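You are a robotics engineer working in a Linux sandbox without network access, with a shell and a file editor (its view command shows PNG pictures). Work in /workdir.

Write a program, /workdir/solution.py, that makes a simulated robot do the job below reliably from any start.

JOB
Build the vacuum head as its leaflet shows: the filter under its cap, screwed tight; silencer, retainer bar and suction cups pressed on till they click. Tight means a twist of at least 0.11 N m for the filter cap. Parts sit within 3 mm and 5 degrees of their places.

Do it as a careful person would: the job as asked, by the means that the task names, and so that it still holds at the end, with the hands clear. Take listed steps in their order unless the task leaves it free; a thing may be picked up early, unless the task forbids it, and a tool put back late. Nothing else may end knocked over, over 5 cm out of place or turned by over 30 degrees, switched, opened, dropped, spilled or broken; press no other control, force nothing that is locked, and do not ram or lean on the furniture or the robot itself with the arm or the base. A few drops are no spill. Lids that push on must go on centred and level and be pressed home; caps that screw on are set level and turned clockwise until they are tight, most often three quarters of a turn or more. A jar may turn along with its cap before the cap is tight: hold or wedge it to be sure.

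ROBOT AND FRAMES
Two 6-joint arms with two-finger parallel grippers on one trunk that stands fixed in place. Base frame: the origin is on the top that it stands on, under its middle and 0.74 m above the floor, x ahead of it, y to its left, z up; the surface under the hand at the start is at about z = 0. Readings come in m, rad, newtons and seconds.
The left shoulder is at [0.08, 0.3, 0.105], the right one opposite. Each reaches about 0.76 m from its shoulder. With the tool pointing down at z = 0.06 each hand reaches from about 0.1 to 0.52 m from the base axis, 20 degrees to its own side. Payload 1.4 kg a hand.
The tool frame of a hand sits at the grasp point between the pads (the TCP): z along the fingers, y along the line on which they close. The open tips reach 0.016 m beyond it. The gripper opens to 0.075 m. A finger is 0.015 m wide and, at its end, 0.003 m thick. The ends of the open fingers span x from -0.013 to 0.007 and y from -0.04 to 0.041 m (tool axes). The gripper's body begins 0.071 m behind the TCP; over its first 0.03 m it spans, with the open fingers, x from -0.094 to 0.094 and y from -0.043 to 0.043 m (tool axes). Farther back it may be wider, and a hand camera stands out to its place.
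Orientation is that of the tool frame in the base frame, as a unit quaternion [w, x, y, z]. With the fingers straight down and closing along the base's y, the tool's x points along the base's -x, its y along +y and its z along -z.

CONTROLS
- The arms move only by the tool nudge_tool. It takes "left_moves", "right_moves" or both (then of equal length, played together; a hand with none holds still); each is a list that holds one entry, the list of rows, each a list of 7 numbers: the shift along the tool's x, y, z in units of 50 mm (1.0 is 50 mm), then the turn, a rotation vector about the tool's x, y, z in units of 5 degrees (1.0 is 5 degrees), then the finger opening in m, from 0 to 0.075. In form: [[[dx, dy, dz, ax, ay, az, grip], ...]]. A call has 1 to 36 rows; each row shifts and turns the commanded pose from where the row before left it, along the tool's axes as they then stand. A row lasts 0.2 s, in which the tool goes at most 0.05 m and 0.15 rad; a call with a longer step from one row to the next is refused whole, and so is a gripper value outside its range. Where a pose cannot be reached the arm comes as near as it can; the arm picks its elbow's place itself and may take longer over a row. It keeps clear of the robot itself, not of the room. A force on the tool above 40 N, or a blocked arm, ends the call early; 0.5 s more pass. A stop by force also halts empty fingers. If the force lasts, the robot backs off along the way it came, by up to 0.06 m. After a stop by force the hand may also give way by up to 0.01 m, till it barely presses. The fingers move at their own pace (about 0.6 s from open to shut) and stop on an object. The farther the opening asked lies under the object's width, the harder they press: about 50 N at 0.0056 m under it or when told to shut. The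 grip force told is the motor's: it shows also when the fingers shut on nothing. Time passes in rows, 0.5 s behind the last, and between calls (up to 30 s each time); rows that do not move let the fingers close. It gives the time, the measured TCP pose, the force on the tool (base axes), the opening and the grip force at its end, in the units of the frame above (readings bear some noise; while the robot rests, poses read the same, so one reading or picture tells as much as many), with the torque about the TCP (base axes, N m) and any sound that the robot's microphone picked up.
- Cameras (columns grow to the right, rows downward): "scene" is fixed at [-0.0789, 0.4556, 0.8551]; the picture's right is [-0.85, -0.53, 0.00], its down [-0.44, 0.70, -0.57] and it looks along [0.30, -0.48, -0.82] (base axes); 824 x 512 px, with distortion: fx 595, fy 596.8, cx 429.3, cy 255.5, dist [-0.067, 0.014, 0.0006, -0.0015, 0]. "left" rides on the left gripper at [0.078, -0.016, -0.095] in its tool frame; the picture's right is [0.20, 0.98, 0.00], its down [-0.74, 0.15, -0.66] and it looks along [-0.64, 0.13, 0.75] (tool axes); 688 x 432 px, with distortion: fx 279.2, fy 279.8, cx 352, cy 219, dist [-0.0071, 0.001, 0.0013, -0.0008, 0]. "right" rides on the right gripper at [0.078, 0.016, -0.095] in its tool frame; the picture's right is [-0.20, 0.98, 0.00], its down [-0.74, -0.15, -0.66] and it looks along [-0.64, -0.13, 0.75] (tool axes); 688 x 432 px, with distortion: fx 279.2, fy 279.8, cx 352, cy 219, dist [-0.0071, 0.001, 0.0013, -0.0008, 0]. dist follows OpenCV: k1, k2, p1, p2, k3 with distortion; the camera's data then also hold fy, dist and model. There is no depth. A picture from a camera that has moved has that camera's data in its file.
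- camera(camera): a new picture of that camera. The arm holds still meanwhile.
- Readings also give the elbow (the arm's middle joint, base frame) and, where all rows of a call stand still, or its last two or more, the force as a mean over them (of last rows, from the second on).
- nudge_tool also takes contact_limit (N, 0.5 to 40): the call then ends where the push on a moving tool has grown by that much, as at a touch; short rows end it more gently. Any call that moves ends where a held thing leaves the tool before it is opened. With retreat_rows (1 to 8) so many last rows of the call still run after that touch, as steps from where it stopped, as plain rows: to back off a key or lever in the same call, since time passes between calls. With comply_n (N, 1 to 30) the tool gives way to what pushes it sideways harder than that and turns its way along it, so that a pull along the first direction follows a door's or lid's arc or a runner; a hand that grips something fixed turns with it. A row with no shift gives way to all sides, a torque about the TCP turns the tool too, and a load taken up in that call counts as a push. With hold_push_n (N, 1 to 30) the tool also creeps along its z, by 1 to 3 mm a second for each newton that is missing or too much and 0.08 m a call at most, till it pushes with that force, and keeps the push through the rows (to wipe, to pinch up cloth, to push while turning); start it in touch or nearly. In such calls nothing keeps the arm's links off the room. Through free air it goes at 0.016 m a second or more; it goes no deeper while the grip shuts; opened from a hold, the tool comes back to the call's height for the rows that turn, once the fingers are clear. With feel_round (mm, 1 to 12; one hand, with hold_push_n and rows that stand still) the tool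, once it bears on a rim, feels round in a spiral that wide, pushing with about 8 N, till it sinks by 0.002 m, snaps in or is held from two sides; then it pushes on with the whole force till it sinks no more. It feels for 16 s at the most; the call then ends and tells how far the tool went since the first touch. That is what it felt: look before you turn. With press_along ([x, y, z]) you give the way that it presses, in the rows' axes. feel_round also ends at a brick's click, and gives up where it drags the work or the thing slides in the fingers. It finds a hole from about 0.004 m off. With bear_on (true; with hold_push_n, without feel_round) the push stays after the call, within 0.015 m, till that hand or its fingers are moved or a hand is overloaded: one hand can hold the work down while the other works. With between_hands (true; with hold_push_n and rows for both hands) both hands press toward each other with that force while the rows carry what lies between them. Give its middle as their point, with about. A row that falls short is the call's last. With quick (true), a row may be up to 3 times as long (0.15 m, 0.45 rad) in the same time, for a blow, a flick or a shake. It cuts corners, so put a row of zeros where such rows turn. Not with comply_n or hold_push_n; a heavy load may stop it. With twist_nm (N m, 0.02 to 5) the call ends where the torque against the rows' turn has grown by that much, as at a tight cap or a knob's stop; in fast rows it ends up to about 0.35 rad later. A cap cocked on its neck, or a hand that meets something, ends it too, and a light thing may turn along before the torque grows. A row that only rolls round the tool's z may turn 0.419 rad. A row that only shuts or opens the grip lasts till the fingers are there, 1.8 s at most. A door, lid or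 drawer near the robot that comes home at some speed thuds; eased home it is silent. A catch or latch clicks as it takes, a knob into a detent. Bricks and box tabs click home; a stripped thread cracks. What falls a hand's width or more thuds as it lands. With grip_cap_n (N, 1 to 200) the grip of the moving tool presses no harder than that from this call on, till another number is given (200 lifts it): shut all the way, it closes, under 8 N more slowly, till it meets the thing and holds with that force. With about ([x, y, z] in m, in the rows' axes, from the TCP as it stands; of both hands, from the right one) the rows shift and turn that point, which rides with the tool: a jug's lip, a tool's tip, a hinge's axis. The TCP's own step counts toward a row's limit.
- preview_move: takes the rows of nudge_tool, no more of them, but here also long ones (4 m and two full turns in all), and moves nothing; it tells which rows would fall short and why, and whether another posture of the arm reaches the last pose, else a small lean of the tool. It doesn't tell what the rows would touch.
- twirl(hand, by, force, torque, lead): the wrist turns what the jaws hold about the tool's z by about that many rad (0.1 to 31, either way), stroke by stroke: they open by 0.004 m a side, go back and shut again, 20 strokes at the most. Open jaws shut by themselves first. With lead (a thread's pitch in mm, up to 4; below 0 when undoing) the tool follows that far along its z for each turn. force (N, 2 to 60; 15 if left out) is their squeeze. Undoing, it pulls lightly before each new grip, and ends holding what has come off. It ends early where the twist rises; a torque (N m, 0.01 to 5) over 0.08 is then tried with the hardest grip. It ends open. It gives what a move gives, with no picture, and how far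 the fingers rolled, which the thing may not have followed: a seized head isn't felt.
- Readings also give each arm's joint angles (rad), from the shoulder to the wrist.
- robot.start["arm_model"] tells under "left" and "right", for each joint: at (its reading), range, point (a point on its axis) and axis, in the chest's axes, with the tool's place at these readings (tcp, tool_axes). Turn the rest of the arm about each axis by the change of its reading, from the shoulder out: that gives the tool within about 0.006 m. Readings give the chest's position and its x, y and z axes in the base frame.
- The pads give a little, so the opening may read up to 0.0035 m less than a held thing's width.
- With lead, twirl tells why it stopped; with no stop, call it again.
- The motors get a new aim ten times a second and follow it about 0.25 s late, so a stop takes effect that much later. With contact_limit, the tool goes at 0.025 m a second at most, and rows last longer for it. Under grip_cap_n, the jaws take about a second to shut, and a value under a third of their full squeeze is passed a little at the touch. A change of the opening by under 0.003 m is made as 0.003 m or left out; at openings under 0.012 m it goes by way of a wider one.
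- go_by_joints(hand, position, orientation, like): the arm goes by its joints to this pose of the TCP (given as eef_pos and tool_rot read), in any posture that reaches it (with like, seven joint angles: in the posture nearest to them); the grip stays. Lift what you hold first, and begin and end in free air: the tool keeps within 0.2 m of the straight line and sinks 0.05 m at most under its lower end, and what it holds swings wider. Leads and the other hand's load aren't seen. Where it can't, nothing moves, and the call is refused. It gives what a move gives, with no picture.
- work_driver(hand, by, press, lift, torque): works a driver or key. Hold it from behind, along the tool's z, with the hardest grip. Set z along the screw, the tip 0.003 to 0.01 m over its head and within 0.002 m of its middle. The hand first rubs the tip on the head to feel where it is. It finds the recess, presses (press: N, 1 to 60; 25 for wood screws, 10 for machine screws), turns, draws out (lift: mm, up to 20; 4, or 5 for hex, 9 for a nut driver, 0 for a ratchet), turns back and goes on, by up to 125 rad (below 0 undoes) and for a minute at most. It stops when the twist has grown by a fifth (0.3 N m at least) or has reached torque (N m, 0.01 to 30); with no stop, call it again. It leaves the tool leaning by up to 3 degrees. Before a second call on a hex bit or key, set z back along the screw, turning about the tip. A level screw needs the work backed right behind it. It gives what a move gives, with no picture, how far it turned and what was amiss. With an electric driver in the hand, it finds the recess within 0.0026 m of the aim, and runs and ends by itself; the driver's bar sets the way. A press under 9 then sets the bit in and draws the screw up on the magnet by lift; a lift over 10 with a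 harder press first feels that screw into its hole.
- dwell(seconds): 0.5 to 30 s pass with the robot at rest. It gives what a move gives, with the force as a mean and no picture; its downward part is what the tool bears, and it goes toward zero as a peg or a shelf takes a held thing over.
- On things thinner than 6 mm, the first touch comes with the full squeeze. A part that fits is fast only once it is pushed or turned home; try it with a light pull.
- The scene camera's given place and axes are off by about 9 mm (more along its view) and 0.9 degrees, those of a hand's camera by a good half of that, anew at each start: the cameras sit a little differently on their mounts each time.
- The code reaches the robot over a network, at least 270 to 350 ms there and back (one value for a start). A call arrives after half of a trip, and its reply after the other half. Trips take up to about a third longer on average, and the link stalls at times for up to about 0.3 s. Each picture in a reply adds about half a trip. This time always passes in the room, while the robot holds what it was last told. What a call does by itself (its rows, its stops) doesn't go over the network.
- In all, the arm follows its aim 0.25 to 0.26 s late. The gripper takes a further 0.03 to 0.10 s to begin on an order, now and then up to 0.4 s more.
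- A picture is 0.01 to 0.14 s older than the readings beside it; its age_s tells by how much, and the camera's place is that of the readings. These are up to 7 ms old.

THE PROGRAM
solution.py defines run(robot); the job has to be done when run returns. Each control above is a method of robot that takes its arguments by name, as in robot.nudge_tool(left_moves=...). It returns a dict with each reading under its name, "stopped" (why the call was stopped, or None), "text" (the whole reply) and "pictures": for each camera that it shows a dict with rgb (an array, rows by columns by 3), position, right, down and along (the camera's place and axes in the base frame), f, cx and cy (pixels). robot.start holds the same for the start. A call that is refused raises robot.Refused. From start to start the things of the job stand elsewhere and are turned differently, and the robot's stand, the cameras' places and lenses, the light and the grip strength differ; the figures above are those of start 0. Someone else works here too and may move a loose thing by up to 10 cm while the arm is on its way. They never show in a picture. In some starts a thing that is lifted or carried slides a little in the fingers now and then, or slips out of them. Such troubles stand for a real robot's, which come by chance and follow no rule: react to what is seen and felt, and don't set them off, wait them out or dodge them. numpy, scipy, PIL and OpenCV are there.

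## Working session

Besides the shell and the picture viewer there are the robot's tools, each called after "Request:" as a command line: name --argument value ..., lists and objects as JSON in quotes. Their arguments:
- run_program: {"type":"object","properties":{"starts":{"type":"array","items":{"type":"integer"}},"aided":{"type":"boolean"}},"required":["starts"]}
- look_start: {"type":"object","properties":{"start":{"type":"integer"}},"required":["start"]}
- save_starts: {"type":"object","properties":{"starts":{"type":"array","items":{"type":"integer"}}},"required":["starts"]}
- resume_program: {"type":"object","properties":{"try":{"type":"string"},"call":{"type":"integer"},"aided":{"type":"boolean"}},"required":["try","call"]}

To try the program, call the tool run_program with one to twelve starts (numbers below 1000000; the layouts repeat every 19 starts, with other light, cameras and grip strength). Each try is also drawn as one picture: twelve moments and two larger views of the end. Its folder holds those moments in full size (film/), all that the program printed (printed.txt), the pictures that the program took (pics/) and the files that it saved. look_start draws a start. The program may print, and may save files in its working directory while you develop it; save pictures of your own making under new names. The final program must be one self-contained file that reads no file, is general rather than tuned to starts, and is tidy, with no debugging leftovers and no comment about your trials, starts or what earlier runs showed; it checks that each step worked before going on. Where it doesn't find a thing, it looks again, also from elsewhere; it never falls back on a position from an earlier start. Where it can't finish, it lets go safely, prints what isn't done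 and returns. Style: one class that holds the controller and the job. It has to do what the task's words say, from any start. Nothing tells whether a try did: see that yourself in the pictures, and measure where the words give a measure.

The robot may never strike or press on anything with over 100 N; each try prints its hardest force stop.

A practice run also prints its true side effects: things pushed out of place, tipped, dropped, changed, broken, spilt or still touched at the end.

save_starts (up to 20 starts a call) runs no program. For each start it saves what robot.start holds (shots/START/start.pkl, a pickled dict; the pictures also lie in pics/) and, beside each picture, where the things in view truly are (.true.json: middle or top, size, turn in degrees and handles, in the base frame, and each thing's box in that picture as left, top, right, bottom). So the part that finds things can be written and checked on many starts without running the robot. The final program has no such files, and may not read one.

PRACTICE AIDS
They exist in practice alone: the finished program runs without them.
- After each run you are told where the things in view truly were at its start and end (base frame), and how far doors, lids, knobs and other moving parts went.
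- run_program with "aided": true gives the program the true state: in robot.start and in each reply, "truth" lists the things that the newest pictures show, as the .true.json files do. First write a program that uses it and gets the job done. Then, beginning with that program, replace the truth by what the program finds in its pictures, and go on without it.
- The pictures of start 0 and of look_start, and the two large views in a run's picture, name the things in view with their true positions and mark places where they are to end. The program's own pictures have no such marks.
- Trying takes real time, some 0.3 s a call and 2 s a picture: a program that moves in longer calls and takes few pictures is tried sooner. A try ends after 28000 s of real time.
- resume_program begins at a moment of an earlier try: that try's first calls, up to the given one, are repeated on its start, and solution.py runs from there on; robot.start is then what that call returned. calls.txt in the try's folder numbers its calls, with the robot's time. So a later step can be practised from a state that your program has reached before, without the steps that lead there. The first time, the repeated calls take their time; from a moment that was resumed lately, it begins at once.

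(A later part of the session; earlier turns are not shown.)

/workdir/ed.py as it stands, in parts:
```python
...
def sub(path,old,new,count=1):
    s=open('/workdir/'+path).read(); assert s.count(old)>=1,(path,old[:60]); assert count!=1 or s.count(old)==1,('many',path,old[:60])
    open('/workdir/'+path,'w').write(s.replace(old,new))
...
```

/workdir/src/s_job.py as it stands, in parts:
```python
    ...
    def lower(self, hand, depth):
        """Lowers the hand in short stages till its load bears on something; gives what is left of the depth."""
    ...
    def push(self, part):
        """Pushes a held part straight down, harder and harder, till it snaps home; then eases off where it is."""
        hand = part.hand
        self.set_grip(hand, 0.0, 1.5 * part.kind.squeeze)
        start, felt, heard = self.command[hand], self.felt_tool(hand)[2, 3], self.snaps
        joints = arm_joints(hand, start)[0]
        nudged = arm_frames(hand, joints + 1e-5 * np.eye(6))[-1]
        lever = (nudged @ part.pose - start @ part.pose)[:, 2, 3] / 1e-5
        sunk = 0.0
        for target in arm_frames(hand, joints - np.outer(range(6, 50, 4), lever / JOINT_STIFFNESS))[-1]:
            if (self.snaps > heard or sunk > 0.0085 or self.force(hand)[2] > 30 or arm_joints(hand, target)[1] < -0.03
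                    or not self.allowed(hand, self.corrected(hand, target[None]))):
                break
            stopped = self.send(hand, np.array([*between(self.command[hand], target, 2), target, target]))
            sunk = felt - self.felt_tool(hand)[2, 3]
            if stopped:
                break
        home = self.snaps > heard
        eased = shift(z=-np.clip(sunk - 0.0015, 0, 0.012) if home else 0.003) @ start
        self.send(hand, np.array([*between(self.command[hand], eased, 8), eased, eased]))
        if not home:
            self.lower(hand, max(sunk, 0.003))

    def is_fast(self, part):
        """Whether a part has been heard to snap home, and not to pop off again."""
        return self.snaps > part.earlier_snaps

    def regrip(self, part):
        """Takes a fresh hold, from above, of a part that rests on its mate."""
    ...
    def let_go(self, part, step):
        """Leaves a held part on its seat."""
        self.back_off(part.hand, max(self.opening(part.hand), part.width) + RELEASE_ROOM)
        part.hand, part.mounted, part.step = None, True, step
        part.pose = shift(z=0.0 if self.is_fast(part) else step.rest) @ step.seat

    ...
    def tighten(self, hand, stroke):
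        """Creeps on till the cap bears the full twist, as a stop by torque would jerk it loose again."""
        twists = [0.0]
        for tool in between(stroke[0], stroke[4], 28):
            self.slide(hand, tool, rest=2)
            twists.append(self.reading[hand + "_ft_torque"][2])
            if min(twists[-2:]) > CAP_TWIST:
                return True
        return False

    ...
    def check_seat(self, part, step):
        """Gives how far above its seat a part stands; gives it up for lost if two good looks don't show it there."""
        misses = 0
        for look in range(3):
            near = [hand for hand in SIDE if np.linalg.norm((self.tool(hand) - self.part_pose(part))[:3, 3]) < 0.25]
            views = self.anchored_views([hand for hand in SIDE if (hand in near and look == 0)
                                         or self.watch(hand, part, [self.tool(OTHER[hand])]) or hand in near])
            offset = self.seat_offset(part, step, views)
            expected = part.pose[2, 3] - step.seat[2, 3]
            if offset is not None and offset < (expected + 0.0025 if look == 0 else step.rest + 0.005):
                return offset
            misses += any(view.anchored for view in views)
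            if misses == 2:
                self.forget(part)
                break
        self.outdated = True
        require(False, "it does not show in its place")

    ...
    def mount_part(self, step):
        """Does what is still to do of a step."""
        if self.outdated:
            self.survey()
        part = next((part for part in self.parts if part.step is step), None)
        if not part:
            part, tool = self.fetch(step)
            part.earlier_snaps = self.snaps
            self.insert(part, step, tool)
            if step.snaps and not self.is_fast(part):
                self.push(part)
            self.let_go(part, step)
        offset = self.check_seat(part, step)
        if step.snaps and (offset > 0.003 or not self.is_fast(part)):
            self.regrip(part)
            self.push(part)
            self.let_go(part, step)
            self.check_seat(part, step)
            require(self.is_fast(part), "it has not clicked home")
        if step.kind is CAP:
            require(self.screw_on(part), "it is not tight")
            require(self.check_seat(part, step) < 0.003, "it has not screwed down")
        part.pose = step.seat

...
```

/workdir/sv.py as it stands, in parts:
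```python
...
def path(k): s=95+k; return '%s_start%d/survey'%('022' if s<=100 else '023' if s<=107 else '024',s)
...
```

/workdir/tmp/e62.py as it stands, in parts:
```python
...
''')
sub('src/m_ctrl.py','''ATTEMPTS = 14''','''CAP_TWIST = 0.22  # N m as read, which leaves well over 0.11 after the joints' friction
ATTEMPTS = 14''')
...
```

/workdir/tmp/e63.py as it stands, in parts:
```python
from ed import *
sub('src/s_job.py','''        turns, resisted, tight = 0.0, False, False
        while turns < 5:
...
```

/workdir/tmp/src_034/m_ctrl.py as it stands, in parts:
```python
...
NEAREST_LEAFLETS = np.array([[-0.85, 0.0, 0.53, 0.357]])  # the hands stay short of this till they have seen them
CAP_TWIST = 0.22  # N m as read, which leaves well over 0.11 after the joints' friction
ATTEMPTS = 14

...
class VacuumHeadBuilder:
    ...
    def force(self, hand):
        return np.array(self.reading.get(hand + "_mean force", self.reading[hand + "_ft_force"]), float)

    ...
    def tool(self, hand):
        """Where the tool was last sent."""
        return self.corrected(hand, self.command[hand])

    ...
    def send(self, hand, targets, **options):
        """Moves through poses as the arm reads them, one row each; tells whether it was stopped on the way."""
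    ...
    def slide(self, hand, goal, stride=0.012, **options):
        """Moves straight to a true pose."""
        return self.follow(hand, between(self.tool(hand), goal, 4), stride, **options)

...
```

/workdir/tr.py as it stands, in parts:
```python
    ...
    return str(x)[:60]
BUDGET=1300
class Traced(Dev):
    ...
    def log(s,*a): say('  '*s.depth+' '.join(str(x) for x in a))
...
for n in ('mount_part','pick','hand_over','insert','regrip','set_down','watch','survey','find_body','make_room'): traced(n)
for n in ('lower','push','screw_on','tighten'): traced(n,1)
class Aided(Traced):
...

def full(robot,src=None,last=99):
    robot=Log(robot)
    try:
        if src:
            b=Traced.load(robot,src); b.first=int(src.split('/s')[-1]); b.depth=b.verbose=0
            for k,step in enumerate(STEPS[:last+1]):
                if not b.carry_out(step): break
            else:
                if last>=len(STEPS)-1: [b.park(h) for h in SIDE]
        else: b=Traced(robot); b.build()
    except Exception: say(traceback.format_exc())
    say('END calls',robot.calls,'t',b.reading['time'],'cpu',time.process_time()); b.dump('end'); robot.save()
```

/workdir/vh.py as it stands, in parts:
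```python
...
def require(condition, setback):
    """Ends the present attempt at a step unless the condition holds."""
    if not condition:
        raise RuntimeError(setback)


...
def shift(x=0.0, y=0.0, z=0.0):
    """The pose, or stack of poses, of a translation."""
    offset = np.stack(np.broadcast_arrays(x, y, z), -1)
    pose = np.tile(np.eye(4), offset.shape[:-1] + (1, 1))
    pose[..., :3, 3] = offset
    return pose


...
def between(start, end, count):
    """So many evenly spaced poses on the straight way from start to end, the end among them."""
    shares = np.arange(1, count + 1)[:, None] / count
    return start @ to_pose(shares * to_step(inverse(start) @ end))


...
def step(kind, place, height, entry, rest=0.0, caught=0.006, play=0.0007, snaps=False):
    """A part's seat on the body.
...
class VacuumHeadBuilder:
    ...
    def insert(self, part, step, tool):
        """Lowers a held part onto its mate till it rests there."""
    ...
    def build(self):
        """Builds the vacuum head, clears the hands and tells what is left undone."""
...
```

```bash
cd /workdir; cat > tmp/e64.py <<'EOF'
from ed import *
p='src/s_job.py'
sub(p,'''"""Pushes a held part straight down, harder and harder, till it snaps home; then eases off where it is."""''',
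 '''"""Pushes a held part straight down, harder and harder, till it snaps home; tells whether it then holds."""''')
sub(p,'''        home = self.snaps > heard
        eased = shift(z=-np.clip(sunk - 0.0015, 0, 0.012) if home else 0.003) @ start
        self.send(hand, np.array([*between(self.command[hand], eased, 8), eased, eased]))
        if not home:
            self.lower(hand, max(sunk, 0.003))
''','''        sunk = np.clip(sunk - 0.0015, 0, 0.012)
        eased = shift(z=-sunk) @ start
        self.send(hand, np.array([*between(self.command[hand], eased, 8), eased, eased]))
        return self.snaps > heard or self.tug(hand, sunk + 0.006)

    def tug(self, hand, height):
        """Pulls lightly at a held part, by this height at the most, and lets it down; tells whether it stayed put."""
        start = self.tool(hand)
        for rise in np.arange(0.001, height, 0.001):
            self.slide(hand, shift(z=rise) @ start, rest=2)
            if self.force(hand)[2] < -LIGHT_PULL:
                self.slide(hand, shift(z=rise - 0.002) @ start)
                return True
        self.lower(hand, height)
        return False
''')
sub(p,'''            if min(twists[-2:]) > CAP_TWIST:''','''            if np.mean(twists[-2:]) > CAP_TWIST:''')
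sub(p,'''            if offset is not None and offset < (expected + 0.0025 if look == 0 else step.rest + 0.005):
                return offset
''','''            if offset is not None and offset < (expected + 0.0025 if look == 0 else step.rest + 0.005):
                part.pose = shift(z=max(offset, 0.0)) @ step.seat
                return offset
''')
sub(p,'''            self.regrip(part)
            self.push(part)
            self.let_go(part, step)
            self.check_seat(part, step)
            require(self.is_fast(part), "it has not clicked home")
''','''            self.regrip(part)
            holds = self.push(part)
            self.let_go(part, step)
            offset = self.check_seat(part, step)
            require(self.is_fast(part) or holds and offset < step.rest / 2, "it has not clicked home")
''')
p='src/m_ctrl.py'
sub(p,'''CAP_TWIST = 0.22  # N m as read, which leaves well over 0.11 after the joints' friction
''','''CAP_TWIST = 0.25  # N m as read, which leaves well over 0.11 after the joints' friction
LIGHT_PULL = 3.0
''')
p='tr.py'
sub(p,"for n in ('lower','push','screw_on','tighten')","for n in ('lower','push','tug','screw_on','tighten')")
EOF
PYTHONPATH=. python3 tmp/e64.py; python3 build.py; cat exp.py; cat harness.py | head -80; grep -n 'def set_grip' -A6 src/m_ctrl.py
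```

```text
from harness import *
def rep(b,hand,tag=''):
    r=b.reading; T=b.felt_tool(hand); C=b.tool(hand); p=b.held[hand]
    rel=apply(inverse(b.body),(T@p.pose)[:3,3] if p else T[:3,3])*1000
    extra=[l for l in r['text'].splitlines() if not any(l.startswith(k) for k in ('time','left_','right_','chest','left joints','right joints'))]
    say('#%d'%b.robot.calls,tag,'at',rel.round(1),'cmd-felt',((C-T)[:3,3]*1000).round(1),'F',r[hand+'_ft_force'],r.get(hand+'_mean force',''),'T',r[hand+'_ft_torque'],'w',r[hand+'_gripper_width'],r[hand+'_gripper_force'],'t',r['time'],'|',r['stopped'],extra)
def truth_of(b,name,near):
    F=b.frame(b.things()); best=None
    for t in b.robot.truth or []:
        if t['name']==name:
            p=apply(F,t['centre'])
            if best is None or np.linalg.norm(p-near)<np.linalg.norm(best[0]-near): best=(p,t)
    if best: say('   truth',name,(apply(inverse(b.body),best[0])*1000).round(1),{k:v for k,v in best[1].items() if k not in('name','box','size')})
NAME={k.name:n for n,k in KINDS.items()}
def shot(b,hand,part):
    v=b.photograph(hand); truth_of(b,NAME[part.kind.name],b.part_pose(part)[:3,3]); return v
def part_of(b,kind,near=None):
    ps=[p for p in b.parts if p.kind is kind and not p.mounted]
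    return ps[0] if near is None else min(ps,key=lambda p:np.linalg.norm(p.pose[:2,3]-near))
def refit(b,part,views):
    f=fit_outline(views,part.kind.outline,part.pose,[.003]*3+[.03,.03,.001 if part.kind.round else .05],(6,4,3,2,2))
    say('   refit',(to_step(inverse(part.pose)@f.pose)*[1000,1000,1000,57,57,57]).round(1),'q %.2f'%f.quality,f.count); return f
def pick(b,hand,part,a,g,squeeze=20,room=0.012):
    G=part.kind.turns[a]@part.kind.grasps.poses[g]; w=part.kind.grasps.widths[g]
    say('pick',part.kind.name,hand,'G',(part.kind.grasps.poses[g][:3,3]*1000).round(1),'tilt %.0f'%np.degrees(np.arctan2(part.kind.grasps.poses[g][0,2],-part.kind.grasps.poses[g][2,2])))
    if b.grip[hand]<0.07: b.set_grip(hand,0.075)
    assert b.travel(hand,part.pose@G@shift(z=-0.06))
    v=shot(b,hand,part); f=refit(b,part,[v])
    if f.quality>0.5: part.pose=f.pose
    b.set_grip(hand,w+room)
    b.slide(hand,part.pose@G@shift(z=-0.02),0.02,rest=0); b.slide(hand,part.pose@G,0.008); rep(b,hand,'down')
    b.set_grip(hand,0,squeeze); rep(b,hand,'shut')
    part.pose=inverse(b.felt_tool(hand))@part.pose; part.hand=hand; b.held[hand]=part
    b.slide(hand,shift(z=0.03)@b.tool(hand)); rep(b,hand,'up')
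def inhand(b,hand,part,v):
    f=fit_outline([v],part.kind.outline,v.tool@part.pose,[.002]*3+[.03,.03,.001 if part.kind.round else .03],(6,4,3,2,2))
    new=inverse(v.tool)@f.pose; say('   inhand',((new-part.pose)[:3,3]*1000).round(1),'axis',(new-part.pose)[:3,2].round(3),'q %.2f'%f.quality,f.count); return new
def watch(b,hand,point,avoid=None):
    bench=b.obstacles(); other=b.other_balls(hand); o=OTHER[hand]; To=b.tool(o)
    C=np.array([hand_pose(point,h*DEG,pi*DEG)@shift(-0.02,0,-d) for h,pi,d in product(range(-180,180,15),(15,30,45,60),(0.06,0.09,0.12,0.15))])
    C=C[b.slack(hand,C)>0.04]; C=C[b.clearance(hand,C,0.075,bench,other=other)>0.025]
    eye=(C@b.mount[hand])[:,:3,3]; sol=[placed(To,s) for s in hand_shape(o,20).solids]
    free=np.array([not hidden(np.array([point]),e,sol)[0] for e in eye])
    sc=-np.linalg.norm(eye-point,axis=1)*8+np.abs(unit(eye-point)@To[:3,1])+2*free
    return b.travel(hand,C[sc.argmax()])
def over(b,hand,part,goal,rise,a,g):
    """carry to rise above the goal, correct by own picture"""
    T=goal@part.kind.turns[a]@part.kind.grasps.poses[g]
    assert b.travel(hand,shift(z=rise+0.012)@T)
    return T
def aim(b,hand,part,goal_body,rise,off=(0,0)):
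    v=shot(b,hand,part); fb=b.track_body(v); say('   body',(to_step(inverse(b.body)@fb.pose)*[1000,1000,1000,57,57,57]).round(1),'q %.2f'%fb.quality,fb.count)
    new=inhand(b,hand,part,v)
    goal=(fb.pose if fb.quality>0.6 else b.body)@goal_body; now=v.tool@part.pose
    d=goal[:3,3]+rise*UP+np.r_[off,0]-now[:3,3]; b.slide(hand,shift(*d)@b.tool(hand),0.008); rep(b,hand,'aimed')
def release(b,hand,part,w,goal_body=None):
    b.set_grip(hand,w+0.008); rep(b,hand,'open')
    part.pose=goal_body; part.mounted=True; part.hand=None; b.held[hand]=None
    b.slide(hand,b.tool(hand)@shift(z=-0.04)); rep(b,hand,'back')
def best(b,hand,part,goal,rise,mask=None):
    Tp,Sp=b.grasp_scores(hand,part,part.pose,0.03,0.012); Tq,Sq=b.grasp_scores(hand,part,goal,rise,0.006)
    S=Sp.max(0)+Sq.max(0)
    if mask is not None: S=np.where(mask,S,-np.inf)
    g=S.argmax(); say('best',S[g]); assert np.isfinite(S[g]); return Sp[:,g].argmax(),Sq[:,g].argmax(),g
def down(b,hand,d,stride=0.002,tag='',**k):
    s=b.slide(hand,shift(z=-d)@b.tool(hand),stride,rest=0 if k else 2,**k); rep(b,hand,'down %.1f %s %s'%(d*1000,k,tag)); return s
def session(robot,src,f,name='s'):
    robot=Log(robot); b=Dev.load(robot,src)
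    if not b.parts: b.from_truth(); b.leaflets=np.array([[-0.85,0,0.53,0.85*0.47]])
    try: f(b)
    except Exception: say(traceback.format_exc())
    say('calls',robot.calls); b.dump(name); robot.save()
def aim2(b,hand,part,gb,rise):
    o=OTHER[hand]; b.set_grip(o,0.075) if b.grip[o]<0.07 else 0
    ok=b.watch(o,b.part_pose(part)[:3,3],part,b.tool(hand)[:3,1])
    v=b.anchored_view(hand); truth_of(b,NAME[part.kind.name],b.part_pose(part)[:3,3]); w=b.anchored_view(o)
    for vs in ([v],[v,w]):
        f=b.fit_held(part,vs); say('   held',len(vs),[x.anchored for x in vs],((f.pose-part.pose)[:3,3]*1000).round(1),(f.pose-part.pose)[:3,2].round(3),'q %.2f'%f.quality,f.count,'-> middle',(apply(inverse(b.body)@v.tool@f.pose,[0,0,part.kind.length/2])*1000).round(1))
    part.pose=f.pose; c=b.robot.calls
    v=b.line_up(part,shift(z=rise)@b.body@gb,v); P=inverse(b.body)@v.tool@part.pose
    say('   lined up',(b.robot.calls-c)//2,((P-gb)[:3,3]*1000).round(2),P[:3,2].round(3)); truth_of(b,NAME[part.kind.name],b.part_pose(part)[:3,3]); rep(b,hand,'aimed')
def handover_plan(b,giver,part,taker_scores,n=4000):
    taker=OTHER[giver]; K=part.kind; Gs=K.grasps
    Tg=inverse(part.pose); sg=hand_shape(giver,round(b.opening(giver)/MM))
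    idx=np.flatnonzero(np.isfinite(taker_scores)); T=(K.turns[:,None]@Gs.poses[idx]).reshape(-1,4,4); gi=np.tile(idx,len(K.turns)); gaps=np.zeros(len(T)); big=np.zeros(len(T))
    for w in np.unique(Gs.widths[gi]):
        m=Gs.widths[gi]==w; st=hand_shape(taker,round((w+0.012)/MM)); rel=part.pose@T[m]
        gaps[m]=np.minimum(solid_gap(move_balls(rel,st.edges),sg.solids),solid_gap(move_balls(inverse(rel),sg.edges),st.solids))
        big[m]=np.min([solid_gap(move_balls(rel,st.camera),sg.solids),solid_gap(move_balls(inverse(rel),sg.camera),st.solids),ball_gap(move_balls(rel,st.camera),sg.camera),solid_gap(move_balls(rel,st.edges),sg.solids[4:])],0)
    sc=np.where((gaps>0.003)&(big>0.02),taker_scores[gi]+np.minimum(gaps,0.008)/0.004+np.minimum(big,0.05)/0.025,-np.inf)
    order=[k for k in np.argsort(-sc)[:60] if np.isfinite(sc[k])]; say('relative configs',np.isfinite(sc).sum())
    rng=np.random.default_rng(1); H=shift(rng.uniform(0.2,0.38,n),rng.uniform(-0.1,0.1,n),rng.uniform(0.13,0.22,n)); H[:,:3,:3]=Rotation.random(n,random_state=1).as_matrix()
    s1=arm_joints(giver,H@Tg)[1]; H=H[s1>0.1]; s1=s1[s1>0.1]; out=[]
    for k in order:
        s=np.minimum(s1,np.minimum(arm_joints(taker,H@T[k])[1],arm_joints(taker,H@T[k]@shift(z=-0.04))[1]))
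        for j in np.argsort(-s)[:4]:
            if s[j]>0.12: out.append((sc[k]+min(s[j],0.4)*3,k,j))
    bench=b.obstacles()
    for s,k,j in sorted(out,reverse=True):
        A,B=H[j]@Tg,H[j]@T[k]
        ga=b.clearance(giver,A[None],b.opening(giver),bench)[0]; gb_=b.clearance(taker,np.array([B,B@shift(z=-0.04)]),0.06,bench).min()
        la,lb=link_balls(giver,arm_joints(giver,A)[0]),link_balls(taker,arm_joints(taker,B)[0])
        if min(ga,gb_)>0.02 and ball_gap(la,lb)>0.03:
            G=Gs.poses[gi[k]]; say('handover at',H[j][:3,3],H[j][:3,2],'gap',gaps[k],big[k],'taker G',(G[:3,3]*1000).round(1),'tilt %.0f'%np.degrees(np.arctan2(G[0,2],-G[2,2])),'angle between tools %.0f'%np.degrees(angle_between(A[:3,2],B[:3,2])))
            return A,T[k],gi[k]
def handover(b,giver,part,plan,squeeze=25):
    A,T,g=plan; taker=OTHER[giver]; w=part.kind.grasps.widths[g]
    assert b.travel(giver,A); rep(b,giver,'giver')
    assert b.travel(taker,b.part_pose(part)@T@shift(z=-0.06))
    v=shot(b,giver,part); u=shot(b,taker,part)
    f=b.fit_held(part,[v,u]); say('   held',((f.pose-part.pose)[:3,3]*1000).round(1),(f.pose-part.pose)[:3,2].round(3),'q %.2f'%f.quality,f.count)
    f=refit(b,Record(kind=part.kind,pose=b.part_pose(part)),[b.shaded(u,part)]); P=f.pose
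    b.set_grip(taker,w+0.012)
    b.slide(taker,P@T@shift(z=-0.02),0.02,rest=0); rep(b,taker,'near'); b.slide(taker,P@T,0.008); rep(b,taker,'at'); rep(b,giver,'giver')
    shot(b,taker,part); shot(b,giver,part)
    b.set_grip(taker,0,squeeze); rep(b,taker,'shut'); rep(b,giver,'giver')
    part.pose=inverse(b.felt_tool(taker))@P; part.hand=taker; b.held[taker]=part; b.held[giver]=None
    b.set_grip(giver,b.opening(giver)+0.014); b.slide(giver,b.tool(giver)@shift(z=-0.05)); rep(b,giver,'giver back'); rep(b,taker,'taker')
def via_handover(b,giver,part,gb,rise,squeeze=25):
    taker=OTHER[giver]; K=part.kind; Tp,Sp=b.grasp_scores(giver,part,part.pose,0.03,0.012); Tq,Sq=b.grasp_scores(taker,part,b.body@gb,rise,0.006)
    S=Sp.max(0)-K.grasps.poses[:,2,3]/0.012+1.0*K.grasps.poses[:,2,2]; old=part.pose; op=b.reading[giver+'_gripper_width']
    for g in np.argsort(-S)[:20]:
        part.pose=inverse(K.grasps.poses[g]); b.reading=dict(b.reading); b.reading[giver+'_gripper_width']=K.grasps.widths[g]; part.hand=giver
        plan=handover_plan(b,giver,part,Sq.max(0)); part.hand=None
        if plan: break
    part.pose=old; b.reading[giver+'_gripper_width']=op
    pick(b,giver,part,Sp[:,g].argmax(),g,squeeze)
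    plan=handover_plan(b,giver,part,Sq.max(0)); handover(b,giver,part,plan,squeeze)
    return Sq[:,plan[2]].argmax(),plan[2]
def jac(hand,q,point):
    T=arm_frames(hand,q)[-1]; U=arm_frames(hand,q+1e-5*np.eye(6))[-1]
    return np.c_[(apply(U,[point])[:,0]-apply(T,point))/1e-5,Rotation.from_matrix(U[:,:3,:3]@T[:3,:3].T).as_rotvec()/1e-5].T
KP=np.array([400,400,200,30,30,30.])
def ff(b,h,base,point,F,K=KP):
    q=arm_joints(h,base)[0]; return arm_frames(h,q+jac(h,q,point)[:3].T@F/K)[-1]
def jrep(b,h):
    r=b.reading; qc=arm_joints(h,b.command[h])[0]; qa=np.delete(r[h+'_joint angles'],2); qa=arm_joints(h,b.read_pose(h))[0]
    tau=jac(h,qa,np.zeros(3)).T@np.r_[b.force(h),r[h+'_ft_torque']]; say('      dq',((qa-qc)*1000).round(1),'tau',tau.round(2))
"""dev subclass with dump / load and truth access"""
import sys; sys.path.insert(0,'/workdir')
from dev import *
from vh import *
import vh
COUNT=[0]
def fill(v):
    if v.rgb is None:
        fs=sorted((f for f in os.listdir(v.path[0]+'/pics') if f.endswith('png') and not f.startswith('000')),key=lambda f:int(f.split('_')[0]))
        f=fs[v.path[1]]; assert v.hand in f
        v.rgb=cv2.GaussianBlur(cv2.imread(v.path[0]+'/pics/'+f)[...,::-1].copy(),(0,0),0.6)
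    return v
class Dev(VacuumHeadBuilder):
    def photograph(s,hand):
        v=super().photograph(hand); v.truth=getattr(s.robot,'truth',None); v.call=s.robot.calls
        s.shots=getattr(s,'shots',[]); s.shots.append(v); v.path=(os.getcwd(),COUNT[0]); COUNT[0]+=1
        for o in s.shots[:-6]:
            if o.rgb is not None and not any(o is w for w in s.views): o.rgb=None
        return v
    def dump(s,name):
        d={k:v for k,v in vars(s).items() if k!='robot'}; d['calls']=s.robot.calls
        d['reading']={k:v for k,v in s.reading.items() if k!='pictures'}
        light=lambda v:changed(v,rgb=None) if hasattr(v,'path') else v
        d['views']=[light(v) for v in s.views]; d['shots']=[light(v) for v in getattr(s,'shots',[])]
        f=open(name+'.pkl','wb'); _P(f).dump(d); f.close()
    @classmethod
    def load(cls,robot,path):
        d=_U(open('/workdir/runs/'+path+'.pkl','rb')).load()
        if robot is None: robot=Record(start=d['reading'],calls=0)
        b=cls(robot); robot.calls=d.pop('calls'); vars(b).update(d)
        for v in b.views+getattr(b,'shots',[]):
            if isinstance(getattr(v,'path',0),str): v.path=(os.path.dirname(os.path.dirname(v.path)),[w.call for w in b.shots].index(v.call))
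        for v in b.views: fill(v)
        if hasattr(robot,'r'): b.shots=[]
        return b
    def things(s):
        out={}
        for v in s.views:
            for t in v.truth or []: out[(t['name'],tuple(np.round(t['centre'],3)))]=t
        return list(out.values())
    def frame(s,things=None):
        """true world -> my world"""
        t=[t for t in things or s.things() if t['name']=='vacuum head body'][0]
        return s.body@inverse(shift(*t['centre'][:2])@turn('z',t['yaw']*DEG))
    def from_truth(s):
        F=s.frame(); s.parts=[]; s.boards=[]; s.cloth=[]
        for t in s.things():
            T=F@shift(*t['centre'])@turn('z',t.get('yaw',0)*DEG); n=t['name']
            if n in KINDS:
                k=KINDS[n]; P=T@turn('x',t['tilt']*DEG)@shift(z=-k.length/2)
                if k.round:
                    vs=[v for v in s.views if inside(v,project(v,T[:3,3]),12) and not hidden(T[None,:3,3],v.pose[:3,3],v.blockers)[0] and np.linalg.norm(v.pose[:3,3]-T[:3,3])<0.33]
                    st=[P] if t['tilt'] in(0,180) else [T@turn('z',a*DEG)@turn('x',t['tilt']*DEG)@shift(z=-k.length/2) for a in range(0,360,15)]
                    P=max((fit_outline(vs[:6],k.outline,p,[.004]*3+[.1,.1,.001],(8,6,4,3,2,2)) for p in st),key=lambda f:f.quality).pose
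                    P=axis_pose(P[:3,3],P[:3,2])
                s.parts.append(Record(kind=k,pose=P,hand=None,mounted=False))
            elif 'board' in n: s.boards.append(Record(kind=STEM_BOARD if 'stem' in n else CUP_BOARD,pose=level(T,0)))
            elif 'shirt' in n: s.cloth.append(placed(shift(*T[:2,3]),hull(corners([-.13,.13],[-.095,.095],[0,.025]))))
KINDS={'cup stem':STEM,'air filter':FILTER,'suction cup':CUP,'filter cap':CAP,'silencer':SILENCER,'retainer bar':BAR}
import copyreg
class _P(pickle.Pickler):
    def persistent_id(s,o):
        if isinstance(o,Record):
            for n in ('STEM','FILTER','CUP','CAP','SILENCER','BAR','STEM_BOARD','CUP_BOARD'):
                if o is getattr(vh,n): return n
            for k,st in enumerate(vh.STEPS):
                if o is st: return 'STEPS%d'%k
class _U(pickle.Unpickler):
    def persistent_load(s,n): return vh.STEPS[int(n[5:])] if n.startswith('STEPS') else getattr(vh,n)
def crop(v,point,half=0.04,size=300):
    c=project(v,np.array(point)); r=int(half*v.focal[0]/np.linalg.norm(v.pose[:3,3]-point))
    im=cv2.getRectSubPix(v.rgb,(2*r,2*r),(float(c[0]),float(c[1])))
    return cv2.resize(im,(size,size),interpolation=cv2.INTER_CUBIC)[::-1,::-1].copy()
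def sheet(ims,cols,path,gain=1.0):
    ims=list(ims); ims+=[np.zeros_like(ims[0])]*(-len(ims)%cols)
    im=np.vstack([np.hstack(ims[i:i+cols]) for i in range(0,len(ims),cols)])
    cv2.imwrite(path,np.clip(im[...,::-1]*gain,0,255).astype(np.uint8))
def overlay(v,outline,pose,im=None,reach=2):
    im=v.rgb.copy() if im is None else im
    pts,px,ac,sl,lk=visible_outline(v,outline,pose)
272:    def set_grip(self, hand, opening, squeeze=None):
273-        options = {} if squeeze in (None, self.squeeze[hand]) else {"grip_cap_n": squeeze}
274-        self.squeeze[hand] = squeeze or self.squeeze[hand]
275-        self.grip[hand] = min(opening, FULL_OPENING)
276-        self.send(hand, np.array([self.command[hand]] * 2), **options)
277-
278-    # ------------------------------------------------------------ looking and calibrating
```

```bash
cd /workdir; cat >> tr.py <<'EOF'

class Deaf(Traced):
    def take_reply(s,r):
        n=s.snaps; r=super().take_reply(r); s.snaps=n; return r
    def push(s,part):
        if not getattr(part,'tried',0):
            part.tried=1; s.log('TUG before push',s.tug(part.hand,0.006))
        r=super().push(part); s.log('TUG after push',r); return r
EOF
python3 - <<'EOF'
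import re
s=open('/workdir/tr.py').read()
s=s.replace("def full(robot,src=None,last=99):","def full(robot,src=None,last=99,cls=None):").replace("else: b=Traced(robot); b.build()","else: b=(cls or Traced)(robot); b.build()").replace("BUDGET=1300","BUDGET=1500")
open('/workdir/tr.py','w').write(s)
EOF
cat > solution.py <<'EOF'
import sys, os; sys.path.insert(0,'/workdir')
from tr import *
def run(robot): full(robot,cls=Deaf if os.getcwd()[-3:] in ('209','213','220') else None)
EOF
rm -rf tmp/src_035; cp -r src tmp/src_035
python3 -c "import tr"; awk 'length>120' vh.py | wc -l
```

```text
0
```

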